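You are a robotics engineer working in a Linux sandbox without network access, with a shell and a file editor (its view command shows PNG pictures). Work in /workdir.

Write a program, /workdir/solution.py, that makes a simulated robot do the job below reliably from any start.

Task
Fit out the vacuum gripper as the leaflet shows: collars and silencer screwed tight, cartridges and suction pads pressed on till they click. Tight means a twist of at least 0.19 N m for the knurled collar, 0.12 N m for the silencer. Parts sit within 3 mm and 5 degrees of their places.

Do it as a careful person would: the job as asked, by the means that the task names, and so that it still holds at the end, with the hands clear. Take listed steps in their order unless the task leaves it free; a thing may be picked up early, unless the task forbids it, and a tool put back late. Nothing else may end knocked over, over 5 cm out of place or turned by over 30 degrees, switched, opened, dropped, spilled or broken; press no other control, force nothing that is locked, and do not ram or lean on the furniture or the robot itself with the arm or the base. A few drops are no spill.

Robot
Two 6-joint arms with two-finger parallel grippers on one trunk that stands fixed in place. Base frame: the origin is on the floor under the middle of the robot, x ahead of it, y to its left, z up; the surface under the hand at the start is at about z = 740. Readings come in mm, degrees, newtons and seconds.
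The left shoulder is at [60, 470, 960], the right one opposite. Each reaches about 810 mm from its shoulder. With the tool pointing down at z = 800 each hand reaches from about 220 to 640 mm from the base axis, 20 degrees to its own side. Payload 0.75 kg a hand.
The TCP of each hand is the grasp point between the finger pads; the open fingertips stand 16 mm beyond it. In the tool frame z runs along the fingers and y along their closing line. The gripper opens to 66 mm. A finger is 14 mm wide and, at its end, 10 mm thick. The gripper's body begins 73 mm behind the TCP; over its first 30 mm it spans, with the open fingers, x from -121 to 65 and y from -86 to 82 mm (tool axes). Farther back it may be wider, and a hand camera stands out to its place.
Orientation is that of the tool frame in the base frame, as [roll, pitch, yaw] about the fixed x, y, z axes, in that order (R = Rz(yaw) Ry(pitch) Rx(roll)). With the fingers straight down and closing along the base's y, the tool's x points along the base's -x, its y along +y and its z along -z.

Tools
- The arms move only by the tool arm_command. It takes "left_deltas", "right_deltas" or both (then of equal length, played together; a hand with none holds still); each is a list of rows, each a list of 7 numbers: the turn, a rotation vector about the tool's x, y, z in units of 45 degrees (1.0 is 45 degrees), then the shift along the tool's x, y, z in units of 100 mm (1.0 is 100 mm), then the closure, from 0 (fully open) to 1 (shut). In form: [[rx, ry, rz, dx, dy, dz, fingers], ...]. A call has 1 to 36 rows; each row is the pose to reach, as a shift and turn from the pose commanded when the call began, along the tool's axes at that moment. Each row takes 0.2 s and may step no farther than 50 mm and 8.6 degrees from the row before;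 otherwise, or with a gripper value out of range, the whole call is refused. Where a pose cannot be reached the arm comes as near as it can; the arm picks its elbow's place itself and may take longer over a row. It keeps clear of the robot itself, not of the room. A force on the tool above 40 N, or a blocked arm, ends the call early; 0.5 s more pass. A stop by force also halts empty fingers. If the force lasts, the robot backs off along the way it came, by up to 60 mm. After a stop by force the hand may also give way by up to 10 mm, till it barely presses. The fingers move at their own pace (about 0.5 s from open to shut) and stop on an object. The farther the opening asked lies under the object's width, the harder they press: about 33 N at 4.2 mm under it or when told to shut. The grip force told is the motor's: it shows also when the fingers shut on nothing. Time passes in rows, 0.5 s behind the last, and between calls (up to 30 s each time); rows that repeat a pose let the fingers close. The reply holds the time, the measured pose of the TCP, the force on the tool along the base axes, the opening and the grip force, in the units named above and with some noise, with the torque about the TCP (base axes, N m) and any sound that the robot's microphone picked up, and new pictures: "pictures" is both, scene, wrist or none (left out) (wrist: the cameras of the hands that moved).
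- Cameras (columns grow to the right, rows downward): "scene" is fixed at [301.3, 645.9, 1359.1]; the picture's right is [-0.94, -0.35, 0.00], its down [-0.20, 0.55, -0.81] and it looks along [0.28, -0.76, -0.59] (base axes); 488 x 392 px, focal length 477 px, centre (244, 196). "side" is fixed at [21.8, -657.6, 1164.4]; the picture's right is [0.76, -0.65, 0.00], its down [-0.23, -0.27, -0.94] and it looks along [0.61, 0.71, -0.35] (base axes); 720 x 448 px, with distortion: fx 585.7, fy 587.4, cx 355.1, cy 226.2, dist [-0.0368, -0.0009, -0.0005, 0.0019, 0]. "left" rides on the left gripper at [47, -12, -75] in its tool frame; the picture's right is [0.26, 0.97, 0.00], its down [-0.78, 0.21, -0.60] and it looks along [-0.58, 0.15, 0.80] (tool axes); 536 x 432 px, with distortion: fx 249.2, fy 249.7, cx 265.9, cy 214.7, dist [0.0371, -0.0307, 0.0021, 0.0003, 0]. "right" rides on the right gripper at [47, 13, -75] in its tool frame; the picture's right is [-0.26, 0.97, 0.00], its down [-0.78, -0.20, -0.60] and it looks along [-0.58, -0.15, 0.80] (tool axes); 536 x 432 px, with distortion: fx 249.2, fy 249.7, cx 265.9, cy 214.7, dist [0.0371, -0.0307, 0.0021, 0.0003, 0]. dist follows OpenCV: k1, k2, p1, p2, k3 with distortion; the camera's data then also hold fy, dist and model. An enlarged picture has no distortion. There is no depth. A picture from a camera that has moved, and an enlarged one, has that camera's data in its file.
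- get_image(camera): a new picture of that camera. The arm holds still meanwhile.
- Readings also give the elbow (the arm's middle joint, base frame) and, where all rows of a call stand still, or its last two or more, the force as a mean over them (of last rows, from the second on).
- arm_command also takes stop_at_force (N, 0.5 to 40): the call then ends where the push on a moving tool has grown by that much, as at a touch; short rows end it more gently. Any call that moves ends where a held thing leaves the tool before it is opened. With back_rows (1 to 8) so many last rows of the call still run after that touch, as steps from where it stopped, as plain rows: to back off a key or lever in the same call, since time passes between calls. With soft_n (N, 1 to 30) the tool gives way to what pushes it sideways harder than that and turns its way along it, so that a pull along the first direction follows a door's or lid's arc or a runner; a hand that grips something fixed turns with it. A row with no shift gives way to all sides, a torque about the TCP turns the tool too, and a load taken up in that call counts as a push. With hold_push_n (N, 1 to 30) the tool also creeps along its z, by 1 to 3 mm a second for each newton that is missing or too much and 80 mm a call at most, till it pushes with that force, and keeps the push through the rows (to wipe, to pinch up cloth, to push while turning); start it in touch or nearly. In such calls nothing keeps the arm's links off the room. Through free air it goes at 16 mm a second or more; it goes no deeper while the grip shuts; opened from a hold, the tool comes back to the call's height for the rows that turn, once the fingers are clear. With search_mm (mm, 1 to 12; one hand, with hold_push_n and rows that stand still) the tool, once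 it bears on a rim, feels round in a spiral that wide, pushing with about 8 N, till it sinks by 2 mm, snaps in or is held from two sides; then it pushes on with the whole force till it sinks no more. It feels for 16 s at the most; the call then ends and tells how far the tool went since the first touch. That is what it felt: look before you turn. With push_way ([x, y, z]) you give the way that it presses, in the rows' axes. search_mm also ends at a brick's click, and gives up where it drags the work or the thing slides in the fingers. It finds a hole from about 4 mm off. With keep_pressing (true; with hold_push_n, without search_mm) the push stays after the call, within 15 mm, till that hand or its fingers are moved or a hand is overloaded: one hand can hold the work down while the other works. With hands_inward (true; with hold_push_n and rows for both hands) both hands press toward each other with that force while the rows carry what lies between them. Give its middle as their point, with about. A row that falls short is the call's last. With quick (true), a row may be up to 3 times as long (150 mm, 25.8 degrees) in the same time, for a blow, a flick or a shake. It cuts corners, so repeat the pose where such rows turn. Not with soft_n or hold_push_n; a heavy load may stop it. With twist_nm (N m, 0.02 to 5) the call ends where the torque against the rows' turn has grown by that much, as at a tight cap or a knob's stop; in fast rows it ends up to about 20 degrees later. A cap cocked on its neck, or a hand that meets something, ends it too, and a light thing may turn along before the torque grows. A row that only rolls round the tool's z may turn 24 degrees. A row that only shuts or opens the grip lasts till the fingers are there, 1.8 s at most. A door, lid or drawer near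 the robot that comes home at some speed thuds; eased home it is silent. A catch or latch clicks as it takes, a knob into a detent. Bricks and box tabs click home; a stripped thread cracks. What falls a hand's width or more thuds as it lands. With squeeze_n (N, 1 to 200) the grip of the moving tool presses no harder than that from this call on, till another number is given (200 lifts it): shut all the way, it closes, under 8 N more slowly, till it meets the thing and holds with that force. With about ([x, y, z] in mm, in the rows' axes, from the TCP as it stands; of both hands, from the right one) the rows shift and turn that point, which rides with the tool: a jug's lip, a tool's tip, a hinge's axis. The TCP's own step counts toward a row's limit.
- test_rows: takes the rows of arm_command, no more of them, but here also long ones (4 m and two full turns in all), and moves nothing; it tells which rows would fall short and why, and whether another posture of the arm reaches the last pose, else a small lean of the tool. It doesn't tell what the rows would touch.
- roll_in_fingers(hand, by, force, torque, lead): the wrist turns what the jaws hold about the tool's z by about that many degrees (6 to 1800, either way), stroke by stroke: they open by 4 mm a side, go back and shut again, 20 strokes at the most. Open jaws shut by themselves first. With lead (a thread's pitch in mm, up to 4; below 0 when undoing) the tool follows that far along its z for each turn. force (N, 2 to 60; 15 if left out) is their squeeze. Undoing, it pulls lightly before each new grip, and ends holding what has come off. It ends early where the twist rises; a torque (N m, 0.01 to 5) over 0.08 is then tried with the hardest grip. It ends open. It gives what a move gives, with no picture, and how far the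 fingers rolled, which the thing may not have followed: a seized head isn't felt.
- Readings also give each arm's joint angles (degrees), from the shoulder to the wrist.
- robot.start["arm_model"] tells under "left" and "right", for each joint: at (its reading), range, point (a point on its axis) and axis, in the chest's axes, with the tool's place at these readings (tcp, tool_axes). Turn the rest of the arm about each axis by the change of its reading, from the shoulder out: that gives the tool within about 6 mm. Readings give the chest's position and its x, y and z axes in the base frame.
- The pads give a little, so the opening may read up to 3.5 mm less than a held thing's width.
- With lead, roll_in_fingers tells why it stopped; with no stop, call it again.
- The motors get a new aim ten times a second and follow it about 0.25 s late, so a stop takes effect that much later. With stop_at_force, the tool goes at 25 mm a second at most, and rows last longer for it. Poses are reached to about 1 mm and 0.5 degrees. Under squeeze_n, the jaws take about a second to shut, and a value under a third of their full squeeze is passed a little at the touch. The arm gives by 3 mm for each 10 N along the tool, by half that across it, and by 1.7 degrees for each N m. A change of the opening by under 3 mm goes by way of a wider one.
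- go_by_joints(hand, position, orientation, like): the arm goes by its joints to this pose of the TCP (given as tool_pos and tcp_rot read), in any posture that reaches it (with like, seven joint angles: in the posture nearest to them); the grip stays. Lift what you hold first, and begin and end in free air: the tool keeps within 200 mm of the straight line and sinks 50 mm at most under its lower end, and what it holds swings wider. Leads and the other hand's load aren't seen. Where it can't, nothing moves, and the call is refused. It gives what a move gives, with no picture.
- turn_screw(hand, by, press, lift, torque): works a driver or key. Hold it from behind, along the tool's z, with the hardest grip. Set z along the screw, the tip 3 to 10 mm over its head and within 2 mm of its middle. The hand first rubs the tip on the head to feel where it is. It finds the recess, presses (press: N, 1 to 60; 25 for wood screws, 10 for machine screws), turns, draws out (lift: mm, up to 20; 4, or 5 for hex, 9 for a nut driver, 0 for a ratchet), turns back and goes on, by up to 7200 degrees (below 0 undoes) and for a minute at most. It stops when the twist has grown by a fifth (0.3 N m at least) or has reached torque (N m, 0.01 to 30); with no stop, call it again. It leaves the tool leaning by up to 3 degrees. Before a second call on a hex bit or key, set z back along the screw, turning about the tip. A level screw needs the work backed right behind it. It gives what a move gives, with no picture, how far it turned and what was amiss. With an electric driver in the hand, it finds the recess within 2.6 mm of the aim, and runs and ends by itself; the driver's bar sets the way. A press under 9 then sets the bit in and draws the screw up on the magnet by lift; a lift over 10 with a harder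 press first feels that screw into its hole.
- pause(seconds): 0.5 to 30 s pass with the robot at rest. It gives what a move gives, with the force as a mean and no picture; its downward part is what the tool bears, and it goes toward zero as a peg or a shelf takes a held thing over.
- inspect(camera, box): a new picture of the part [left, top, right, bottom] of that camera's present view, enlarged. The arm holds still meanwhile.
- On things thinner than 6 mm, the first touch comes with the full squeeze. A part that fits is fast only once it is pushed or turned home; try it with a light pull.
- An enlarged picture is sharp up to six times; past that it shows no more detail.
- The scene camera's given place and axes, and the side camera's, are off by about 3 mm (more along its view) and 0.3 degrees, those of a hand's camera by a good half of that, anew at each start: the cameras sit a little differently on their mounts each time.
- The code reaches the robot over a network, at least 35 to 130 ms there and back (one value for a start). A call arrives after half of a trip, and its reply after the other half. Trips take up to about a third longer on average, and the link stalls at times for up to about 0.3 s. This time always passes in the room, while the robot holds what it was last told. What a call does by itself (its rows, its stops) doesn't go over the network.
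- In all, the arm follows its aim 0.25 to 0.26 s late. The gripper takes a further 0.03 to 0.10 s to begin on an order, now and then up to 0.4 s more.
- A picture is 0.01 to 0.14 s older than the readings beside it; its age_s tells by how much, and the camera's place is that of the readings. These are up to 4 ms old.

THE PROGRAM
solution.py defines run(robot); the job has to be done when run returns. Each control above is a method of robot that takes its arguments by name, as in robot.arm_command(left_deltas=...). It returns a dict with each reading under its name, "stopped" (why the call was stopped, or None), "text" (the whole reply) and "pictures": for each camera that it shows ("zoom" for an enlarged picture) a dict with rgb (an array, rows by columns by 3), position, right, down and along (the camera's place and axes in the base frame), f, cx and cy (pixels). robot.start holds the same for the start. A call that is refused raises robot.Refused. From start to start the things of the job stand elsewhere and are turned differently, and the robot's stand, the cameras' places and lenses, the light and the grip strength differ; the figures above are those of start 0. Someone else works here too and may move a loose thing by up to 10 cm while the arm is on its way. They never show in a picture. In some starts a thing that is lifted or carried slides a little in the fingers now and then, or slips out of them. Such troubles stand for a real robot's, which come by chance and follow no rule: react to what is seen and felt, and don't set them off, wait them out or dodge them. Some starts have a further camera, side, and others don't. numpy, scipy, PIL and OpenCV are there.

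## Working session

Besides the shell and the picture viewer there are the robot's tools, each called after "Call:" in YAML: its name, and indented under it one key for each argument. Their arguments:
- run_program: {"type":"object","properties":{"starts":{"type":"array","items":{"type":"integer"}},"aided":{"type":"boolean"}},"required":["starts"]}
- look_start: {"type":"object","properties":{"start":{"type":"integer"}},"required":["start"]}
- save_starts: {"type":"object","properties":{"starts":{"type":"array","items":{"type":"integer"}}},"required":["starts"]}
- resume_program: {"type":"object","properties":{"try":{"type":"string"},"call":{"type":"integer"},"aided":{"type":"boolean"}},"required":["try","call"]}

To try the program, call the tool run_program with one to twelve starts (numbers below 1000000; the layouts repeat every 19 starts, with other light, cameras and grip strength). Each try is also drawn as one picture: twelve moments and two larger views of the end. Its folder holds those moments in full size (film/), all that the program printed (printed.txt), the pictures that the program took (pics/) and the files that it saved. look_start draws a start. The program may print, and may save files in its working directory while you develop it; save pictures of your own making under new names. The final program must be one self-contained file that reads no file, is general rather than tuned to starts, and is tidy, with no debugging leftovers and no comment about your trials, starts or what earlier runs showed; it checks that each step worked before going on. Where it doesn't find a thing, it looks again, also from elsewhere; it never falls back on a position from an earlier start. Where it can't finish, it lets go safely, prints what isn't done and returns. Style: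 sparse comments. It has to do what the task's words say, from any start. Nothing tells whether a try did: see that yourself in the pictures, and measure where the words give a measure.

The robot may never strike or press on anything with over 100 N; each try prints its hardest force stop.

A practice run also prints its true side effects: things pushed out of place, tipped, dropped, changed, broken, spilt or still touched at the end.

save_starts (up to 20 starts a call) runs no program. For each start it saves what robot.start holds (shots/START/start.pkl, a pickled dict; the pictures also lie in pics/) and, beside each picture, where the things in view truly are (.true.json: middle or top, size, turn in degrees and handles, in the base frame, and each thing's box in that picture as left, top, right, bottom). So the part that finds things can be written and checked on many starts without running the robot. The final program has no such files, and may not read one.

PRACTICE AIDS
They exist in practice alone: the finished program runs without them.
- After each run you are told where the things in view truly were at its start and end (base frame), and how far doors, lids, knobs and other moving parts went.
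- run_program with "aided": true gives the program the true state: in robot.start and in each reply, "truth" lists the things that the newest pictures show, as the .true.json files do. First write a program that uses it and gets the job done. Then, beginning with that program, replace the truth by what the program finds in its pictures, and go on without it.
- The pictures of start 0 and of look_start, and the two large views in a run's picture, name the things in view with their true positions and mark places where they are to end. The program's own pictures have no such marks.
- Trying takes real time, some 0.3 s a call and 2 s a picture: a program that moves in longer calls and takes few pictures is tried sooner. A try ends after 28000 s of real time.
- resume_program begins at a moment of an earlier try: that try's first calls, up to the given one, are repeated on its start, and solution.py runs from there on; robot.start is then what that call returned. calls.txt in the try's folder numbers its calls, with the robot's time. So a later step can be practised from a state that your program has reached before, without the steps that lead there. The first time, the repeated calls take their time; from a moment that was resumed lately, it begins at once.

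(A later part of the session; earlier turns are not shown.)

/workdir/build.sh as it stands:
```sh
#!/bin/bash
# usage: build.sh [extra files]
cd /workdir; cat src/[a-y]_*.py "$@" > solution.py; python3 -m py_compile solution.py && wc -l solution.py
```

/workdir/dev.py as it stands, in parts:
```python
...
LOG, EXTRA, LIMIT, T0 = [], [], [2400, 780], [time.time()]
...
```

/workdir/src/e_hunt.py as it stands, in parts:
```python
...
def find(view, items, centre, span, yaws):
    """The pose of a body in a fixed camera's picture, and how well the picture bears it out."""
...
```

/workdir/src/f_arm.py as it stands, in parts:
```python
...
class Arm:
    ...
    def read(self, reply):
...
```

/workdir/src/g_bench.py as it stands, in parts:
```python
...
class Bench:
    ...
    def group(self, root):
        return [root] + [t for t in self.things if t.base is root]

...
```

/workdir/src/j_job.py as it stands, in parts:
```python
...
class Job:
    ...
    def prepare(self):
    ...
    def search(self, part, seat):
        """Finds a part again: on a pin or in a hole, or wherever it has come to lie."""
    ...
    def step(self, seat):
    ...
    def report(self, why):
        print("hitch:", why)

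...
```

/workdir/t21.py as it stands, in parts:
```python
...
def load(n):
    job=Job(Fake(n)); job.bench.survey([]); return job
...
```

View /tmp/h.png

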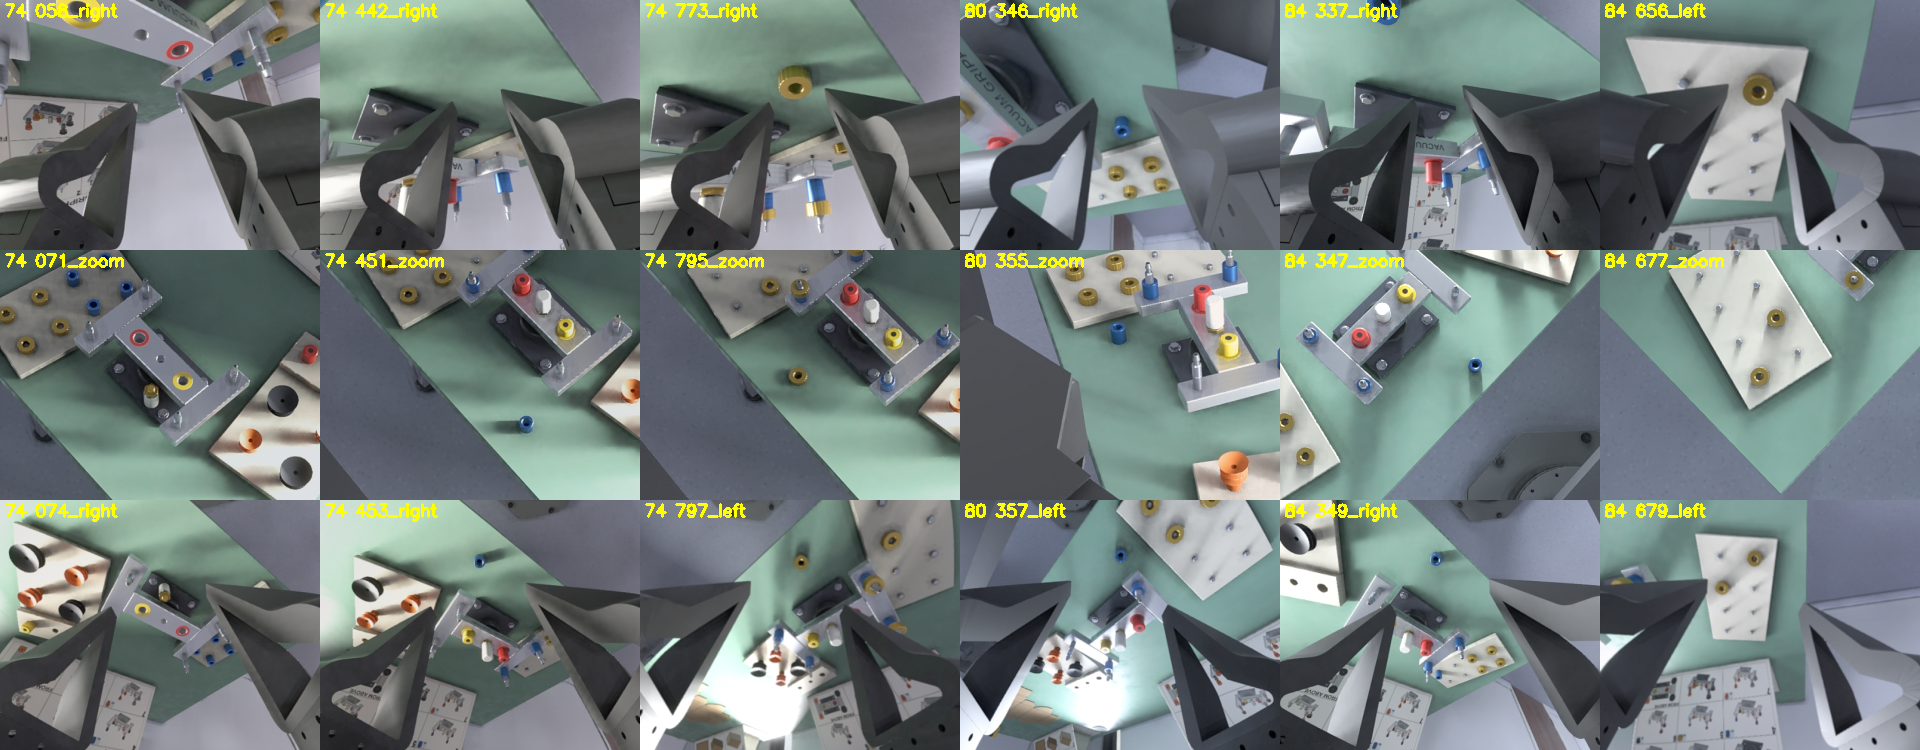

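```bash
cd /workdir; ls runs/034_start74/pics | grep png | sort -n | head -26 | tr '\n' ' '; sed -n 22,58p runs/034_start74/calls.txt | awk '{printf "%s:%s ", $1,$2}'; python3 - <<'EOF'
import cv2, numpy as np, glob, os
fs=sorted((int(os.path.basename(f).split('_')[0]),f) for f in glob.glob('runs/034_start74/pics/*right.png'))
fs=[f for k,f in fs if 20<k<60][-6:]
ims=[]
for f in fs:
    im=cv2.imread(f); im=(255*(im/255.)**.75).astype(np.uint8); cv2.putText(im,os.path.basename(f),(4,20),0,.7,(0,255,255),2); ims.append(im)
while len(ims)<6: ims.append(0*ims[0])
cv2.imwrite('/tmp/s.png',np.vstack([np.hstack(ims[:3]),np.hstack(ims[3:])]))
EOF
```

```text
000_left.png 000_right.png 000_scene.png 000_side.png 004_scene.png 005_left.png 007_right.png 010_right.png 012_right.png 017_left.png 019_left.png 024_right.png 026_right.png 043_right.png 045_right.png 055_right.png 058_right.png 070_scene.png 071_zoom.png 074_right.png 076_right.png 079_right.png 081_right.png 096_right.png 098_right.png 106_right.png 22:78.0 23:79.0 24:79.9 25:80.9 26:81.9 27:82.9 28:83.8 29:84.8 30:85.8 31:86.8 32:90.6 33:91.4 34:93.1 35:94.0 36:95.1 37:96.1 38:97.1 39:98.0 40:99.2 41:100.2 42:101.2 43:101.9 44:102.9 45:105.1 46:105.9 47:107.9 48:108.6 49:109.6 50:110.6 51:111.6 52:112.5 53:113.7 54:120.1 55:120.2 56:122.5 57:131.0 58:131.8 
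```

View /tmp/s.png

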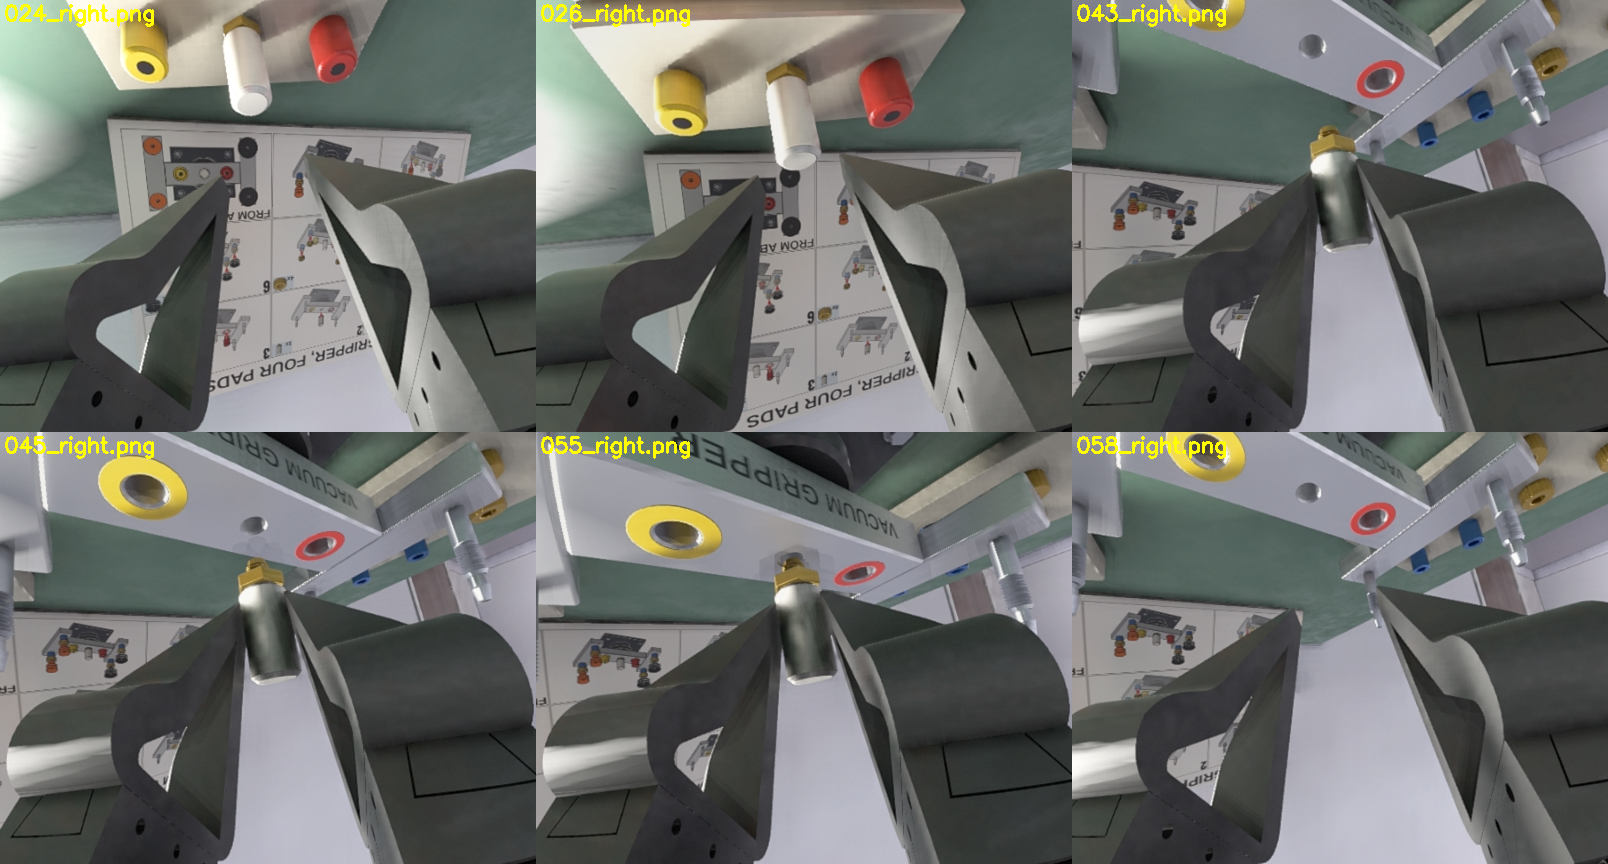

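```bash
cd /workdir; python3 - <<'EOF'
import cv2, numpy as np, glob, os, json
ims=[]
def tile(f,tag):
    im=cv2.imread(f)[80:200,205:325]; im=(255*(im/255.)**.75).astype(np.uint8); im=cv2.resize(im,None,fx=2.6,fy=2.6,interpolation=cv2.INTER_CUBIC)
    cv2.putText(im,tag,(4,20),0,.6,(0,255,255),2); return im
fs=sorted((int(os.path.basename(f).split('_')[0]),f) for f in glob.glob('runs/034_start74/pics/*right.png'))
print([k for k,f in fs][:30])
ims.append(tile('runs/034_start74/pics/055_right.png','74 055'))
for s in (73,75,76,78,79,81,82,84,77):
    fs=sorted((int(os.path.basename(f).split('_')[0]),f) for f in glob.glob('runs/034_start%d/pics/*right.png'%s))
    ks=[k for k,f in fs if k>20][:9]; print(s,ks)
    k=ks[4]; f=dict(fs)[k]; j=json.load(open(f[:-3]+'json'))
    ims.append(tile(f,'%d %d'%(s,k)))
cv2.imwrite('/tmp/s.png',np.vstack([np.hstack(ims[:5]),np.hstack(ims[5:])]))
EOF
python3 - <<'EOF'
import glob,re
for f in sorted(glob.glob('/workdir/runs/0[123]*/out.txt')):
    L=open(f).read().split('\n')
    for i,l in enumerate(L):
        if 'INSERT silencer' in l:
            out=[l.split('tilt')[1]]
            for m in L[i+1:i+40]:
                if 'entered' in m: out.append(m.split('entered')[1].strip())
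                if 'SEEK' in m: out.append('SEEK')
                g=re.search(r'grip .*true silencer \[[\d.]+, [-\d.]+, ([\d.]+)\] d\[(.*)\]',m)
                if g: last=g.group(1)
                if 'entered' in m: out.append('z'+last)
                if 'gauge' in m or 'TROUBLE' in m: out.append(m[m.find(' ',8):][:22]); break
            print(f.split('/')[-2],*out)
EOF
```

```text
[0, 7, 10, 12, 24, 26, 43, 45, 55, 58, 74, 76, 79, 81, 96, 98, 106, 108, 120, 122, 131, 133, 148, 150, 154, 157, 219, 221, 240, 242]
73 [24, 26, 43, 45, 51, 55, 118, 120, 130]
75 [24, 26, 50, 52, 57, 60, 138, 140, 165]
76 [24, 26, 43, 45, 49, 52, 125, 127, 146]
78 [24, 26, 47, 49, 56, 60, 128, 130, 147]
79 [24, 26, 45, 47, 53, 57, 124, 126, 150]
81 [24, 26, 49, 51, 63, 66, 151, 153, 164]
82 [24, 26, 39, 42, 48, 51, 124, 126, 144]
84 [24, 26, 44, 47, 62, 66, 126, 128, 144]
77 [24, 26, 42, 44, 57, 61, 129, 131, 148]
012_start5  24
012_start7  0
013_start0  24   gauge 0.71 n64 -2.9 
013_start1  18   gauge 0.75 n64 -1.8 
013_start12  30   gauge 0.64 n64 -2.9 
013_start15  0   gauge 0.82 n63 -3.4 
013_start2  24   gauge 0.68 n64 -3.5 
013_start3  27 SEEK  stopped in row 3 (rig
013_start4  0    gauge 0.74 n63 -2.6
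013_start6  27   gauge 0.67 n64 -3.2 
013_start7  0   gauge 0.74 n63 -1.5 
013_start9  27   gauge 0.65 n64 -2.9 
017_start2  24 SEEK    gauge 0.72 n64 -3.6
017_start5  24    gauge 0.66 n64 -3.2
017_start6  27   gauge 0.67 n64 -3.0 
017_start9  27   gauge 0.67 n64 -2.9 
018_start5  27   gauge 0.17 n64 z-3.0
018_start9  27 SEEK    gauge 0.66 n64 z-2.
019_start0  27 True [-0.1  0.  -2.7] z827.0   gauge 0.76 n64 z-3.6
019_start1  21 False [ 1.6  1.3 -2.6] z827.0 SEEK False [ 2.4  2.4 -3. ] z827.0 True [ 1.   0.7 -2.5] z827.0    gauge 0.74 n64 z-1.
019_start10  27 False [ 2.2  1.4 -3.1] z827.0 SEEK True [ 0.9  0.2 -4.7] z827.0    gauge 0.72 n49 z-3.
019_start11  27 True [ 0.4  0.3 -1.9] z827.0   gauge 0.08 n64 z-2.7
019_start11  21 False [ 0.3 -0.4  4.2] z819.0 SEEK False [-0.4  0.9  4.3] z819.0  TROUBLE stopped in ro
019_start11  21  TROUBLE stopped in ro
019_start12  36 True [ 0.8  0.6 -3.3] z827.0   gauge 0.69 n64 z-2.8
019_start13  27 False [ 1.7  1.5 -2.7] z827.0 SEEK False [ 2.5  2.4 -3.1] z827.0 False [ 2.1  1.5 -3. ] z827.0 SEEK False [ 2.1  1.8 -3.1] z827.0 False [ 2.1  1.5 -0.1] z828.0 SEEK
019_start13  27 False [4.4 3.8 1.7] z827.0 SEEK False [ 0.5 -0.3 -0. ] z825.0 False [1.1 1.2 5.4] z840.0 SEEK False [2.9 2.7 4.2] z825.0 False [0.4 0.3 3.7] z836.0 SEEK False [-1.1 -1.9 -5.7] z820.0
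019_start15  0 True [ 1.1  0.8 -2.4] z827.0   gauge 0.84 n63 z-4.9
019_start16  30 True [ 0.1 -0.3 -2.7] z827.0   gauge 0.65 n64 z-2.3
019_start3  27 True [ 0.3  0.1 -2.9] z827.0   gauge 0.76 n64 z-3.7
019_start4  0 True [ 0.7  0.3 -2.6] z827.0   gauge 0.80 n63 z-5.1
019_start7  0 True [ 0.9  0.5 -2.5] z827.0    gauge 0.74 n63 z-4.
019_start8  27 True [ 1.5  0.8 -2.5] z827.0    gauge 0.62 n64 z-3.
020_start11  27 True [-0.2 -0.2 -2.7] z827.0   gauge 0.55 n81 z-3.2
020_start13  27 True [ 1.6  1.4 -3.1] z827.0    gauge 0.59 n81 z-3.
020_start14  27 True [-0.1 -0.2 -2.6] z827.0   gauge 0.56 n81 z-4.0
020_start15  0 True [ 0.9  0.5 -2.8] z827.0   gauge 0.71 n82 z-3.1
020_start17  39 True [ 0.9  0.5 -3.3] z827.0   gauge 0.54 n80 z-3.4
020_start18  27 True [-0.2  0.1 -2.6] z827.0   gauge 0.59 n82 z-3.9
020_start21  27 True [ 0.8  0.4 -2.8] z827.0   gauge 0.66 n81 z-2.7
020_start24  27 True [ 0.1  0.3 -3. ] z827.0   gauge 0.66 n81 z-3.9
020_start25  30 True [ 0.5  0.2 -2.8] z827.0   gauge 0.63 n81 z-3.5
020_start28  27 True [-0.2 -0.3 -2.7] z827.0   gauge 0.57 n82 z-3.7
020_start31  36 True [-0.  -0.3 -3.1] z827.0   gauge 0.62 n80 z-3.1
020_start8  27 True [ 1.1  1.  -2.7] z827.0    gauge 0.56 n82 z-3.
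023_start17  39 True [ 1.1  0.7 -3.4] z827.0    gauge 0.53 n79 z-3.
023_start19  27 True [ 0.4  0.4 -2.6] z827.0    gauge 0.70 n82 z-3.
023_start20  18 True [ 1.3  0.6 -3. ] z827.0    gauge 0.57 n82 z-2.
023_start21  27 True [ 1.   0.8 -3.2] z827.0    gauge 0.67 n81 z-3.
023_start22  27 True [ 0.4  0.1 -3.2] z827.0    gauge 0.63 n81 z-2.
023_start23  0 True [ 0.8  0.3 -2.3] z827.0    gauge 0.60 n82 z-3.
023_start24  27 True [-0.3  0.1 -2.7] z827.0    gauge 0.63 n81 z-3.
023_start26  0 True [ 0.7  0.3 -2.6] z827.0    gauge 0.66 n83 z-4.
023_start29  27 True [ 0.7  0.4 -3. ] z827.0    gauge 0.67 n81 z-3.
023_start31  30 True [ 0.1 -0.4 -2.8] z827.0    gauge 0.61 n80 z-3.
023_start34  0 True [ 0.8  0.5 -2.6] z827.0    gauge 0.71 n82 z-2.
023_start35  30 True [ 0.  -0.3 -3. ] z827.0    gauge 0.64 n81 z-3.
025_start19  27 True [ 0.5  0.2 -2.8] z827.0    gauge 0.66 n82 z-3.
025_start20  18 True [ 1.4  1.  -3.1] z827.0    gauge 0.54 n82 z-2.
025_start21  27 True [ 2.   1.4 -3.4] z827.0    gauge 0.68 n81 z-2.
025_start23  0 True [ 0.8  0.2 -2. ] z827.0    gauge 0.61 n82 z-3.
026_start0  27 True [-0.3 -0.  -2.5] z827.0    gauge 0.64 n81 z-3.
026_start4  0 True [ 0.9  0.3 -3. ] z827.0    gauge 0.68 n83 z-3.
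027_start0  27 True [-0.1 -0.1 -2.6] z827.0    gauge 0.63 n81 z-3.
027_start7  0 True [ 0.9  0.4 -2.8] z827.0    gauge 0.66 n83 z-3.
030_start55  39 True [ 0.6  0.4 -3.5] z827.0    gauge 0.56 n80 z-3.
030_start57  27 True [-0.4  0.  -2.6] z827.0    gauge 0.53 n81 z-3.
032_start64  0 True [ 0.9  0.4 -2.4] z827.0    gauge 0.65 n83 z-3.
032_start69  36 True [ 1.4  1.1 -3.5] z827.0    gauge 0.55 n80 z-3.
032_start72  0 True [ 0.7  0.2 -2.3] z827.0    gauge 0.65 n83 z-1.
```

View /tmp/s.png

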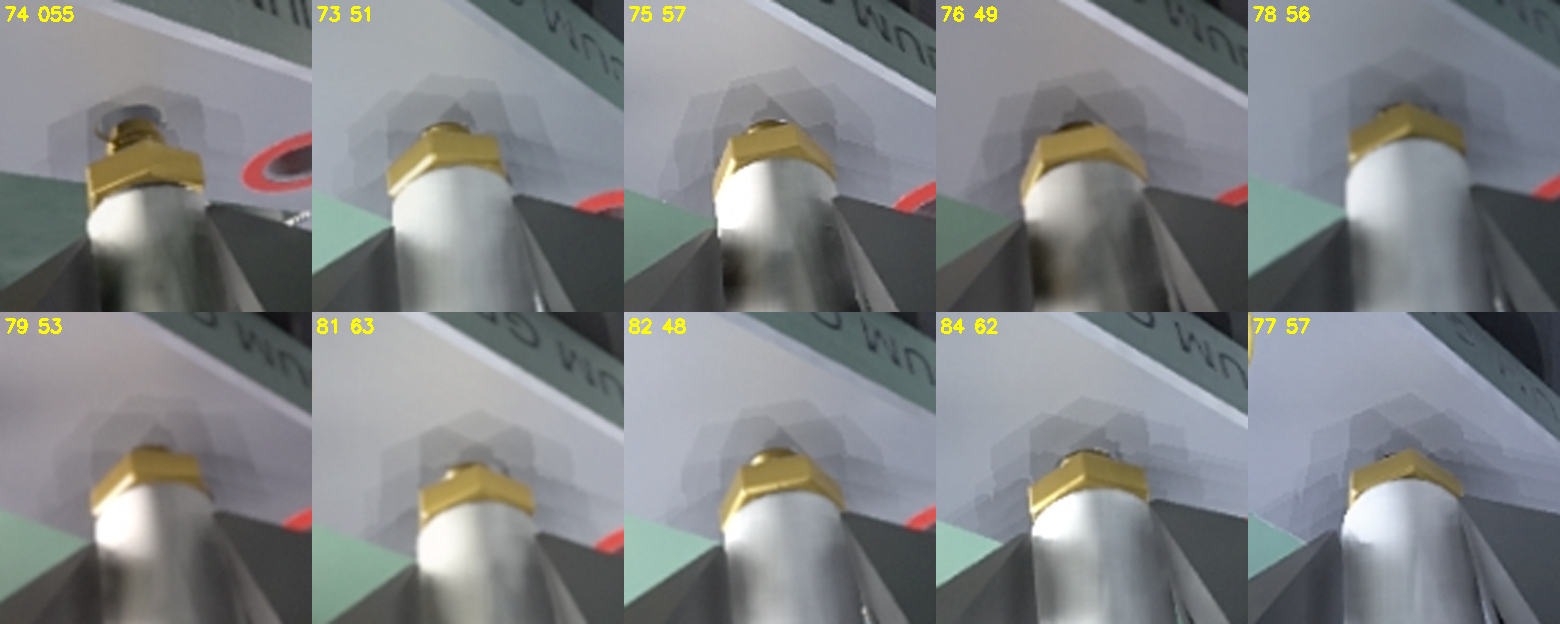

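```bash
cd /workdir; cat > e19.py <<'EOF'

def main(robot):
    LIMIT[1]=300
    job=Job(robot); job.prepare(); seat=job.seats[0]
    try:
        for k in range(4):
            job.step(seat)
            if seat.part: break
    except job.faults as why: job.report(why)
EOF
./build.sh dev.py e19.py
```

```text
2078 solution.py
```

Call:
run_program:
  starts: [74,36,93,112]
  aided: true

```text
start 74: the program ran to its end; ended at 101 s after 43 calls; force stops 0; side effects: none; picture: runs/037_start74/film.png
truly, at the start (base frame, mm): spacer sleeve middle [570.0, 211.0, 765.0], turned 81.0 degrees; spacer sleeve middle [561.0, 152.0, 765.0], turned 81.0 degrees; spacer sleeve middle [515.0, 220.0, 765.0], turned 81.0 degrees; spacer sleeve middle [506.0, 161.0, 765.0], turned 81.0 degrees; knurled collar middle [459.0, 229.0, 760.0], turned 81.0 degrees; large suction pad middle [597.0, -129.0, 772.0], turned 100.0 degrees; knurled collar middle [450.0, 169.0, 760.0], turned 81.0 degrees; large suction pad middle [536.0, -213.0, 772.0], turned 100.0 degrees; knurled collar middle [404.0, 237.0, 760.0], turned 81.0 degrees; small suction pad middle [609.0, -200.0, 772.0], turned 100.0 degrees; knurled collar middle [395.0, 178.0, 760.0], turned 81.0 degrees; small suction pad middle [524.0, -142.0, 772.0], turned 100.0 degrees; silencer middle [685.0, -150.0, 784.0], turned 100.0 degrees; ejector cartridge middle [677.0, -103.0, 771.0], turned 100.0 degrees; filter cartridge middle [694.0, -198.0, 768.0], turned 100.0 degrees; brown mailer front wall middle [406.0, -670.0, 741.0], turned to 0.0 degrees (shut 90.0, open 0.0)
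truly, at the end (base frame, mm): spacer sleeve middle [570.0, 211.0, 765.0], turned 81.0 degrees; spacer sleeve middle [561.0, 152.0, 765.0], turned 81.0 degrees; spacer sleeve middle [515.0, 220.0, 765.0], turned 81.0 degrees; spacer sleeve middle [506.0, 161.0, 765.0], turned 81.0 degrees; knurled collar middle [459.0, 229.0, 760.0], turned 81.0 degrees; large suction pad middle [597.0, -129.0, 772.0], turned 100.0 degrees; knurled collar middle [450.0, 169.0, 760.0], turned 81.0 degrees; large suction pad middle [536.0, -213.0, 772.0], turned 100.0 degrees; knurled collar middle [404.0, 237.0, 760.0], turned 81.0 degrees; small suction pad middle [609.0, -200.0, 772.0], turned 100.0 degrees; knurled collar middle [395.0, 178.0, 760.0], turned 81.0 degrees; small suction pad middle [524.0, -142.0, 772.0], turned 100.0 degrees; silencer middle [510.0, 20.0, 827.0], turned 121.0 degrees; ejector cartridge middle [677.0, -103.0, 771.0], turned 100.0 degrees; filter cartridge middle [694.0, -198.0, 768.0], turned 100.0 degrees; sleeve board middle [483.0, 195.0, 750.0], turned -99.0 degrees
truly, parts that move: brown mailer front wall turns from 90 (shut) to 0 (open) degrees: 0 at the start, 0 to 0 on the way, 0 at the end

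start 36: the program ran to its end; ended at 113 s after 53 calls; force stops 0; side effects: none; picture: runs/037_start36/film.png
truly, at the start (base frame, mm): spacer sleeve middle [570.0, 211.0, 765.0], turned 81.0 degrees; spacer sleeve middle [561.0, 152.0, 765.0], turned 81.0 degrees; spacer sleeve middle [515.0, 220.0, 765.0], turned 81.0 degrees; spacer sleeve middle [506.0, 161.0, 765.0], turned 81.0 degrees; knurled collar middle [460.0, 229.0, 760.0], turned 81.0 degrees; large suction pad middle [597.0, -129.0, 772.0], turned 100.0 degrees; knurled collar middle [450.0, 169.0, 760.0], turned 81.0 degrees; large suction pad middle [536.0, -213.0, 772.0], turned 100.0 degrees; knurled collar middle [404.0, 237.0, 760.0], turned 81.0 degrees; small suction pad middle [609.0, -200.0, 772.0], turned 100.0 degrees; knurled collar middle [395.0, 178.0, 760.0], turned 81.0 degrees; small suction pad middle [524.0, -142.0, 772.0], turned 100.0 degrees; silencer middle [685.0, -151.0, 784.0], turned 100.0 degrees; ejector cartridge middle [677.0, -103.0, 771.0], turned 100.0 degrees; filter cartridge middle [694.0, -198.0, 768.0], turned 100.0 degrees; brown mailer front wall middle [405.0, -670.0, 741.0], turned to 0.0 degrees (shut 90.0, open 0.0)
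truly, at the end (base frame, mm): spacer sleeve middle [570.0, 211.0, 765.0], turned 81.0 degrees; spacer sleeve middle [561.0, 152.0, 765.0], turned 81.0 degrees; spacer sleeve middle [515.0, 220.0, 765.0], turned 81.0 degrees; spacer sleeve middle [506.0, 161.0, 765.0], turned 81.0 degrees; knurled collar middle [460.0, 229.0, 760.0], turned 81.0 degrees; large suction pad middle [597.0, -129.0, 772.0], turned 100.0 degrees; knurled collar middle [450.0, 169.0, 760.0], turned 81.0 degrees; large suction pad middle [536.0, -213.0, 772.0], turned 100.0 degrees; knurled collar middle [404.0, 237.0, 760.0], turned 81.0 degrees; small suction pad middle [609.0, -200.0, 772.0], turned 100.0 degrees; knurled collar middle [395.0, 178.0, 760.0], turned 81.0 degrees; small suction pad middle [524.0, -142.0, 772.0], turned 100.0 degrees; silencer middle [510.0, 20.0, 827.0], turned 120.0 degrees; ejector cartridge middle [677.0, -103.0, 771.0], turned 100.0 degrees; filter cartridge middle [694.0, -198.0, 768.0], turned 100.0 degrees; sleeve board middle [483.0, 195.0, 750.0], turned -99.0 degrees
truly, parts that move: brown mailer front wall turns from 90 (shut) to 0 (open) degrees: 0 at the start, 0 to 0 on the way, 0 at the end

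start 93: the program ran to its end; ended at 108 s after 48 calls; force stops 0; side effects: none; picture: runs/037_start93/film.png
truly, at the start (base frame, mm): spacer sleeve middle [570.0, 211.0, 765.0], turned 81.0 degrees; spacer sleeve middle [561.0, 152.0, 765.0], turned 81.0 degrees; spacer sleeve middle [515.0, 220.0, 765.0], turned 81.0 degrees; spacer sleeve middle [506.0, 161.0, 765.0], turned 81.0 degrees; knurled collar middle [460.0, 229.0, 760.0], turned 81.0 degrees; large suction pad middle [597.0, -129.0, 772.0], turned 100.0 degrees; knurled collar middle [450.0, 169.0, 760.0], turned 81.0 degrees; large suction pad middle [536.0, -213.0, 772.0], turned 100.0 degrees; knurled collar middle [404.0, 237.0, 760.0], turned 81.0 degrees; small suction pad middle [609.0, -200.0, 772.0], turned 100.0 degrees; knurled collar middle [395.0, 178.0, 760.0], turned 81.0 degrees; small suction pad middle [524.0, -142.0, 772.0], turned 100.0 degrees; silencer middle [685.0, -151.0, 784.0], turned 100.0 degrees; ejector cartridge middle [677.0, -103.0, 771.0], turned 100.0 degrees; filter cartridge middle [694.0, -198.0, 768.0], turned 100.0 degrees; brown mailer right front ear middle [407.0, -775.0, 741.0], turned to -0.0 degrees (shut 90.0, open 0.0)
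truly, at the end (base frame, mm): spacer sleeve middle [570.0, 211.0, 765.0], turned 81.0 degrees; spacer sleeve middle [561.0, 152.0, 765.0], turned 81.0 degrees; spacer sleeve middle [515.0, 220.0, 765.0], turned 81.0 degrees; spacer sleeve middle [506.0, 161.0, 765.0], turned 81.0 degrees; knurled collar middle [460.0, 229.0, 760.0], turned 81.0 degrees; large suction pad middle [597.0, -129.0, 772.0], turned 100.0 degrees; knurled collar middle [450.0, 169.0, 760.0], turned 81.0 degrees; large suction pad middle [536.0, -213.0, 772.0], turned 100.0 degrees; knurled collar middle [404.0, 237.0, 760.0], turned 81.0 degrees; small suction pad middle [609.0, -200.0, 772.0], turned 100.0 degrees; knurled collar middle [395.0, 178.0, 760.0], turned 81.0 degrees; small suction pad middle [524.0, -142.0, 772.0], turned 100.0 degrees; silencer middle [510.0, 20.0, 827.0], turned 121.0 degrees; ejector cartridge middle [677.0, -103.0, 771.0], turned 100.0 degrees; filter cartridge middle [694.0, -198.0, 768.0], turned 100.0 degrees; sleeve board middle [483.0, 195.0, 750.0], turned -99.0 degrees
truly, parts that move: brown mailer right front ear turns from 90 (shut) to 0 (open) degrees: -0 at the start, -0 to -0 on the way, -0 at the end; brown mailer front wall turns from 90 (shut) to 0 (open) degrees: 0 at the start, 0 to 0 on the way, 0 at the end

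start 112: the program ran to its end; ended at 117 s after 55 calls; force stops 0; side effects: none; picture: runs/037_start112/film.png
truly, at the start (base frame, mm): spacer sleeve middle [570.0, 211.0, 765.0], turned 81.0 degrees; spacer sleeve middle [561.0, 152.0, 765.0], turned 81.0 degrees; spacer sleeve middle [515.0, 220.0, 765.0], turned 81.0 degrees; spacer sleeve middle [506.0, 161.0, 765.0], turned 81.0 degrees; knurled collar middle [460.0, 229.0, 760.0], turned 81.0 degrees; large suction pad middle [597.0, -129.0, 772.0], turned 100.0 degrees; knurled collar middle [450.0, 169.0, 760.0], turned 81.0 degrees; large suction pad middle [536.0, -213.0, 772.0], turned 100.0 degrees; knurled collar middle [404.0, 237.0, 760.0], turned 81.0 degrees; small suction pad middle [609.0, -200.0, 772.0], turned 100.0 degrees; knurled collar middle [395.0, 178.0, 760.0], turned 81.0 degrees; small suction pad middle [524.0, -142.0, 772.0], turned 100.0 degrees; silencer middle [685.0, -151.0, 784.0], turned 100.0 degrees; ejector cartridge middle [677.0, -103.0, 771.0], turned 100.0 degrees; filter cartridge middle [694.0, -198.0, 768.0], turned 100.0 degrees; brown mailer right front ear middle [407.0, -775.0, 741.0], turned to -0.0 degrees (shut 90.0, open 0.0)
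truly, at the end (base frame, mm): spacer sleeve middle [570.0, 211.0, 765.0], turned 81.0 degrees; spacer sleeve middle [561.0, 152.0, 765.0], turned 81.0 degrees; spacer sleeve middle [515.0, 220.0, 765.0], turned 81.0 degrees; spacer sleeve middle [506.0, 161.0, 765.0], turned 81.0 degrees; knurled collar middle [460.0, 229.0, 760.0], turned 81.0 degrees; large suction pad middle [597.0, -129.0, 772.0], turned 100.0 degrees; knurled collar middle [450.0, 169.0, 760.0], turned 81.0 degrees; large suction pad middle [536.0, -213.0, 772.0], turned 100.0 degrees; knurled collar middle [404.0, 237.0, 760.0], turned 81.0 degrees; small suction pad middle [609.0, -200.0, 772.0], turned 100.0 degrees; knurled collar middle [395.0, 178.0, 760.0], turned 81.0 degrees; small suction pad middle [524.0, -142.0, 772.0], turned 100.0 degrees; silencer middle [510.0, 20.0, 827.0], turned 122.0 degrees; ejector cartridge middle [677.0, -103.0, 771.0], turned 100.0 degrees; filter cartridge middle [694.0, -198.0, 768.0], turned 100.0 degrees; sleeve board middle [483.0, 195.0, 750.0], turned -99.0 degrees
truly, parts that move: brown mailer right front ear turns from 90 (shut) to 0 (open) degrees: -0 at the start, -0 to -0 on the way, -0 at the end; brown mailer front wall turns from 90 (shut) to 0 (open) degrees: 0 at the start, 0 to 0 on the way, 0 at the end
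```

```bash
cd /workdir; cp final_034.py solution.py; for d in runs/037_start*; do echo "== $d"; sed -n '/INSERT/,$p' $d/out.txt | cut -c1-170; done
```

```text
== runs/037_start112
#35 t91 INSERT silencer (0, 0) tilt 39
#37 t96  look 0.69 n585 [ 1.7  2.6 -0.5] [0.1 0.1 0. ] frame 0.68 sleeve board 0.75 pad board 0.71
#37 t96   grip 0.71 n61 [-1.3 -0.1 -1.1] [-0.1 -0.7] o 18.8 true silencer [508.0, 24.0, 870.0] d[ 3.6 -2.7 -0.4] yaw 121.0 tilt 1
#39 t98  look 0.68 n492 [ 0.5 -0.4 -0.7] [ 0.   0.1 -0. ] frame 0.70 sleeve board 0.51 pad board 0.74
#39 t98   grip 0.75 n61 [-0.3 -0.   0.2] [-0.  -0.4] o 18.8 true silencer [508.0, 18.0, 840.0] d[ 3.  -2.9 -0.4] yaw 121.0 tilt 1
#46 t106   lower 7 calls [-0.2  0.4  2.6] F 1.5
#51 t111   sink 5 calls [ 1.1  0.3 -3.6] F 7.2
#52 t112  look 0.63 n403 [-0.1  0.5  0.7] [ 0.2 -0.   0. ] frame 0.65 sleeve board 0.42
#52 t112   grip 0.70 n61 [-0.4 -0.   0.6] [-0.1 -0.6] o 18.8 true silencer [510.0, 20.0, 827.0] d[ 3.  -3.3  0.3] yaw 122.0 tilt 0
#52 t112   entered True [ 1.5  1.3 -3.3]
#52 t112   sink 0 calls [ 1.5  1.3 -0.3] F 8.3
#55 t117  look 0.66 n657 [ 0.3 -0.1 -0.3] [-0.3 -0.  -0. ] silencer 0.50 frame 0.66 sleeve board 0.63 pad board 0.72
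#55 t117   gauge 0.56 n79 z-3.4 lean [-0.1  0. ] home -8 true silencer [510.0, 20.0, 827.0] d[ 4.3 -2.4  0.4] yaw 122.0 tilt 0
== runs/037_start36
#36 t92 INSERT silencer (0, 0) tilt 39
#38 t96  look 0.72 n579 [-0.4  0.1 -2.2] [-0.1  0.4  0.3] frame 0.71 sleeve board 0.79 pad board 0.74
#38 t96   grip 0.68 n63 [-0.9 -0.2 -0.7] [-0.3 -0.3] o 18.5 true silencer [507.0, 20.0, 869.0] d[-1.7 -0.9  0.4] yaw 121.0 tilt 0
#40 t99  look 0.71 n485 [ 0.9 -0.6  0.7] [ 0.1 -0.1 -0.1] frame 0.71 sleeve board 0.55 pad board 0.73
#40 t99   grip 0.69 n64 [-0.6 -0.1  0.5] [ 0.1 -0.9] o 18.5 true silencer [509.0, 18.0, 841.0] d[-2.  -1.6  0.3] yaw 120.0 tilt 1
#42 t101   lower 2 calls [0.1 0.1 1.1] F 1.6
#49 t108   sink 7 calls [ 1.9  1.  -2.2] F 7.0
#50 t109  look 0.68 n385 [-0.3 -0.2 -1. ] [-0.   0.2  0. ] frame 0.69 sleeve board 0.54 pad board 0.89
#50 t109   grip 0.73 n63 [-0.3 -0.   0.5] [-0.1 -1.4] o 18.4 true silencer [510.0, 20.0, 827.0] d[-2.4 -1.6  0.4] yaw 120.0 tilt 0
#50 t109   entered True [ 2.3  1.7 -3.4]
#50 t109   sink 0 calls [ 2.3  1.7 -0.4] F 7.3
#53 t113  look 0.67 n712 [0.3 0.2 0.6] [-0.1 -0.1 -0.1] silencer 0.47 frame 0.68 sleeve board 0.63 pad board 0.72
#53 t113   gauge 0.54 n79 z-3.2 lean [-0.1  0.1] home -8 true silencer [510.0, 20.0, 827.0] d[-0.7 -0.5  0.2] yaw 120.0 tilt 0
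== runs/037_start74
#30 t83 INSERT silencer (0, 0) tilt 39
#32 t87  look 0.66 n625 [1.3 2.7 0.4] [-0.1 -0.2 -0.4] frame 0.64 sleeve board 0.70 pad board 0.48
#32 t87   grip 0.61 n64 [-0.7 -0.2  0.3] [-0.9  4.8] o 18.3 true silencer [508.0, 27.0, 874.0] d[3.9 0.8 0.5] yaw 121.0 tilt 0
#34 t90  look 0.67 n556 [ 0.8  0.1 -1.4] [ 0.2 -0.   0.2] frame 0.68 sleeve board 0.60
#34 t90   grip 0.67 n65 [-0.3 -0.1  0.5] [-0.7  1. ] o 18.3 true silencer [512.0, 18.0, 840.0] d[3.3 0.1 1.1] yaw 121.0 tilt 5
#36 t92   lower 2 calls [0.3 0.4 3. ] F 1.4
#39 t95   sink 3 calls [ 0.7  0.9 -4. ] F 6.5
#40 t96  look 0.64 n434 [0.5 0.2 1.1] [ 0.2 -0.1  0.1] frame 0.64 sleeve board 0.52
#40 t96   grip 0.67 n64 [-0.7 -0.1 -0. ] [0.1 0.1] o 18.2 true silencer [510.0, 20.0, 827.0] d[ 2.3 -0.9  0.7] yaw 121.0 tilt 0
#40 t96   entered True [ 1.2  1.1 -3.7]
#40 t96   sink 0 calls [ 1.2  1.1 -0.7] F 6.9
#43 t101  look 0.68 n644 [-0.4  0.3 -0.3] [-0.2  0.  -0.1] silencer 0.61 frame 0.68 sleeve board 0.71 pad board 0.50
#43 t101   gauge 0.62 n79 z-3.0 lean [ 0.  -0.1] home -8 true silencer [510.0, 20.0, 827.0] d[4.  0.4 0. ] yaw 121.0 tilt 0
== runs/037_start93
#34 t89 INSERT silencer (0, 0) tilt 39
#36 t94  look 0.71 n563 [ 1.   0.8 -1.5] [0.  0.1 0.1] frame 0.67 sleeve board 0.75 pad board 0.77
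#36 t94   grip 0.78 n61 [ 0.4 -0.1  0.4] [-0.3 -0.5] o 18.4 true silencer [507.0, 21.0, 866.0] d[-3.5 -1.3  0.4] yaw 121.0 tilt 1
#38 t96  look 0.70 n478 [0.1 0.1 0.9] [ 0.2 -0.1  0. ] frame 0.69 sleeve board 0.66 pad board 0.78
#38 t96   grip 0.79 n61 [-0.  -0.   0.1] [-0. -0.] o 18.4 true silencer [511.0, 18.0, 840.0] d[-3.3 -1.2 -0.2] yaw 121.0 tilt 1
#42 t100   lower 4 calls [-0.5  0.   4.9] F 1.5
#44 t102   sink 2 calls [ 0.5  0.  -3.9] F 7.8
#45 t103  look 0.68 n393 [0.4 0.2 0.4] [ 0.2 -0.1  0.1] frame 0.68 sleeve board 0.61
#45 t103   grip 0.81 n61 [0.1 0.1 0.1] [-0.2 -0.4] o 18.4 true silencer [510.0, 20.0, 827.0] d[-3.1 -1.5  0.6] yaw 121.0 tilt 0
#45 t103   entered True [ 0.9  0.6 -3.6]
#45 t103   sink 0 calls [ 0.9  0.6 -0.6] F 8.2
#48 t108  look 0.71 n606 [-0.4 -0.1 -0.6] [-0.3  0.1 -0.2] silencer 0.58 frame 0.70 sleeve board 0.69 pad board 0.77
#48 t108   gauge 0.61 n80 z-3.4 lean [0.1 0. ] home -8 true silencer [510.0, 20.0, 827.0] d[-2.4 -1.2  0.4] yaw 121.0 tilt 0
```

```bash
cd /workdir; sed -n 1,75p src/d_see.py | head -120; sed -n 52,96p src/g_bench.py; cat runs/034_start74/pics/055_right.json; grep -n "PINCH =" src/*
```

```text
# ---------------------------------------------------------------- seeing

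class View:
    """One picture with its lens."""

    def __init__(self, pic):
        self.rgb = pic["rgb"]
        self.focal = np.array([pic["f"], pic.get("fy", pic["f"])])
        self.centre = np.array([pic["cx"], pic["cy"]]) - 0.5
        self.dist = pic.get("dist", [0] * 5)
        u, _, vt = np.linalg.svd(np.array([pic["right"], pic["down"], pic["along"]], float).T)
        self.pose = frame(u @ vt, pic["position"])
        self.size = np.array(self.rgb.shape[1::-1])
        self.tone = cv2.GaussianBlur(np.sqrt(self.rgb.astype(np.float32) + 12), (0, 0), 0.7)
        self.maps, self.hues, self.fingers = None, {}, ()

    def pixels(self, Q):
        x, y = (Q[:, :2] / np.maximum(Q[:, 2:], 1.0)).T
        k1, k2, p1, p2, k3 = self.dist
        r2 = np.minimum(x * x + y * y, 2.5)
        g = 1 + r2 * (k1 + r2 * (k2 + r2 * k3))
        return self.focal * np.c_[x * g + 2 * p1 * x * y + p2 * (r2 + 2 * x * x),
                                  y * g + p1 * (r2 + 2 * y * y) + 2 * p2 * x * y] + self.centre

    def tint_map(self, hue):
        """A half-size map of where the picture has this hue."""
        if hue not in self.hues:
            h, s, v = cv2.split(cv2.cvtColor(self.rgb.astype(np.float32) / 255, cv2.COLOR_RGB2HSV))
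            like = np.exp(-0.5 * (((h - hue + 180) % 360 - 180) / 9) ** 2) * np.clip((s - 0.25) / 0.2, 0, 1)
            like = cv2.dilate(cv2.blur(like * (v > 0.12), (2, 2)), np.ones((5, 5), np.uint8))
            self.hues[hue] = np.pad(like[::2, ::2], 1)
        return self.hues[hue]

    def tinted(self, hue, Q):
        at = (self.pixels(Q) / 2 + 1).astype(np.float32)[None]
        return cv2.remap(self.tint_map(hue), at, None, cv2.INTER_LINEAR)[0]

    def crossings(self, uv, normal, reach):
        """Offsets and strengths of the edges met along each normal."""
        steps = np.arange(-reach - 1, reach + 2)[None, :, None] * normal[:, None]
        along = np.c_[-normal[:, 1], normal[:, 0]]
        strip = sum(cv2.remap(self.tone, ((uv + o * along)[:, None] + steps).astype(np.float32), None,
                              cv2.INTER_LINEAR, borderMode=cv2.BORDER_REPLICATE) for o in (-1.2, 0, 1.2))
        g = np.linalg.norm(strip[:, 2:] - strip[:, :-2], axis=2) / 3
        a, b, c = g[:, :-2], g[:, 1:-1], g[:, 2:]
        peak = (b > a) & (b >= c)
        offset = np.arange(1 - reach, reach) + peak * 0.5 * (a - c) / np.minimum(a - 2 * b + c, -1e-6)
        strength = peak * b * b / (b * b + 0.6)
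        keep = np.argsort(-strength, axis=1)[:, :6]
        return np.take_along_axis(offset, keep, 1), np.take_along_axis(strength, keep, 1)

    def edge_maps(self):
        """Half-size maps of edge strength for six directions, less their clutter."""
        if self.maps is None:
            gx, gy = (cv2.Sobel(self.tone, cv2.CV_32F, *o, scale=0.25) for o in ((1, 0), (0, 1)))
            xx, yy, xy = (gx * gx).sum(2), (gy * gy).sum(2), (gx * gy).sum(2)
            size, angle = np.hypot(xx - yy, 2 * xy), np.arctan2(2 * xy, xx - yy)
            maps = []
            for k in range(6):
                m = size / (size + 1.2) * np.maximum(np.cos(angle - k * np.pi / 3), 0) ** 2
                m = cv2.dilate(m.astype(np.float32), np.ones((3, 3), np.uint8))[::2, ::2]
                maps.append(np.pad(cv2.GaussianBlur(m, (0, 0), 1.0) - cv2.GaussianBlur(m, (0, 0), 6), 1))
            self.maps = np.array(maps)
        return self.maps


class Body:
    """Shapes that move together. free holds, as columns, the nudges it may be off by (one sigma)."""

    def __init__(self, pose, items, free=None):
        self.pose, self.items = pose, items
        self.free = np.zeros((6, 0)) if free is None else free


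def on_table(shift, turn=0.0):
    def snap(self, camera):
        return View(self.robot.get_image(camera=camera)["pictures"][camera])

    def survey(self, more_views):
        """Finds fixture, boards and leaflet in the scene picture, or else in one of the further views."""
        self.scene = self.first_scene = self.snap("scene")
        for view in chain([self.scene], more_views):
            for root in [self.frame, *self.boards, self.leaflet]:
                if root.place is None:
                    yaws = np.arange(-60, 61, 2) if root is self.leaflet else np.arange(0, 360, 6)
                    area = ((700, 0), (200, 360)) if root is self.leaflet else ((480, 0), (240, 480))
                    score, place = find(view, self.items(root), *area, yaws * DEG)
                    if score > (0.5 if view is self.scene else 0.42):
                        root.place = place
                        if root in self.boards:
                            root.free = on_table(4, 1.5) if view is self.scene else on_table(10, 3)
            missing = [t.kind for t in self.things if t.place is None]
            if not missing:
                return
        raise Trouble("the %s is not to be found" % missing[0])

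    def follow_boards(self):
        """Looks whether a board has been moved."""
        view = self.scene = self.snap("scene")
        for board in self.boards:
            yaws = rotvec(board.place[:3, :3])[2] + np.arange(-48, 49, 4) * DEG
            score, place = find(view, self.items(board), board.place[:2, 3], (130, 130), yaws)
            if score > 0.3:
                board.place, board.free = place, on_table(4, 1.5)

    def calibrate(self, arm):
        """Finds how the camera sits on the hand, from the fingers in its picture."""
        view = arm.picture()
        view.fingers = ()
        free = np.diag([2.2] * 3 + [0.2 * DEG] * 3)
        fit = Fit(view, arm.mount, free, [Body(HERE, [(finger_shape(arm.opening), HERE)])]).run(4)
        if fit.score > 0.55:
            arm.mount = fit.eye

    def look(self, arm, view=None):
        """Corrects the hand's pose, and those of the loose things. Tells how well each thing shows."""
        view = view or arm.picture()
        eye, _, S = arm.eye_doubt()
        roots = [t for t in self.things if t.base is None and t is not self.leaflet]
        free = np.linalg.cholesky(S)
{"position": [444.9, -49.8, 858.5], "right": [-0.56, 0.8067, 0.1888], "down": [0.2689, -0.0386, 0.9624], "along": [0.7837, 0.5897, -0.1954], "f": 249.2, "cx": 265.9, "cy": 214.7, "fy": 249.7, "dist": [0.0371, -0.0307, 0.0021, 0.0003, 0], "model": "radial", "age_s": 0.039}src/c_model.py:169:PINCH = np.array([3.0, 0.0, 16.5])
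```

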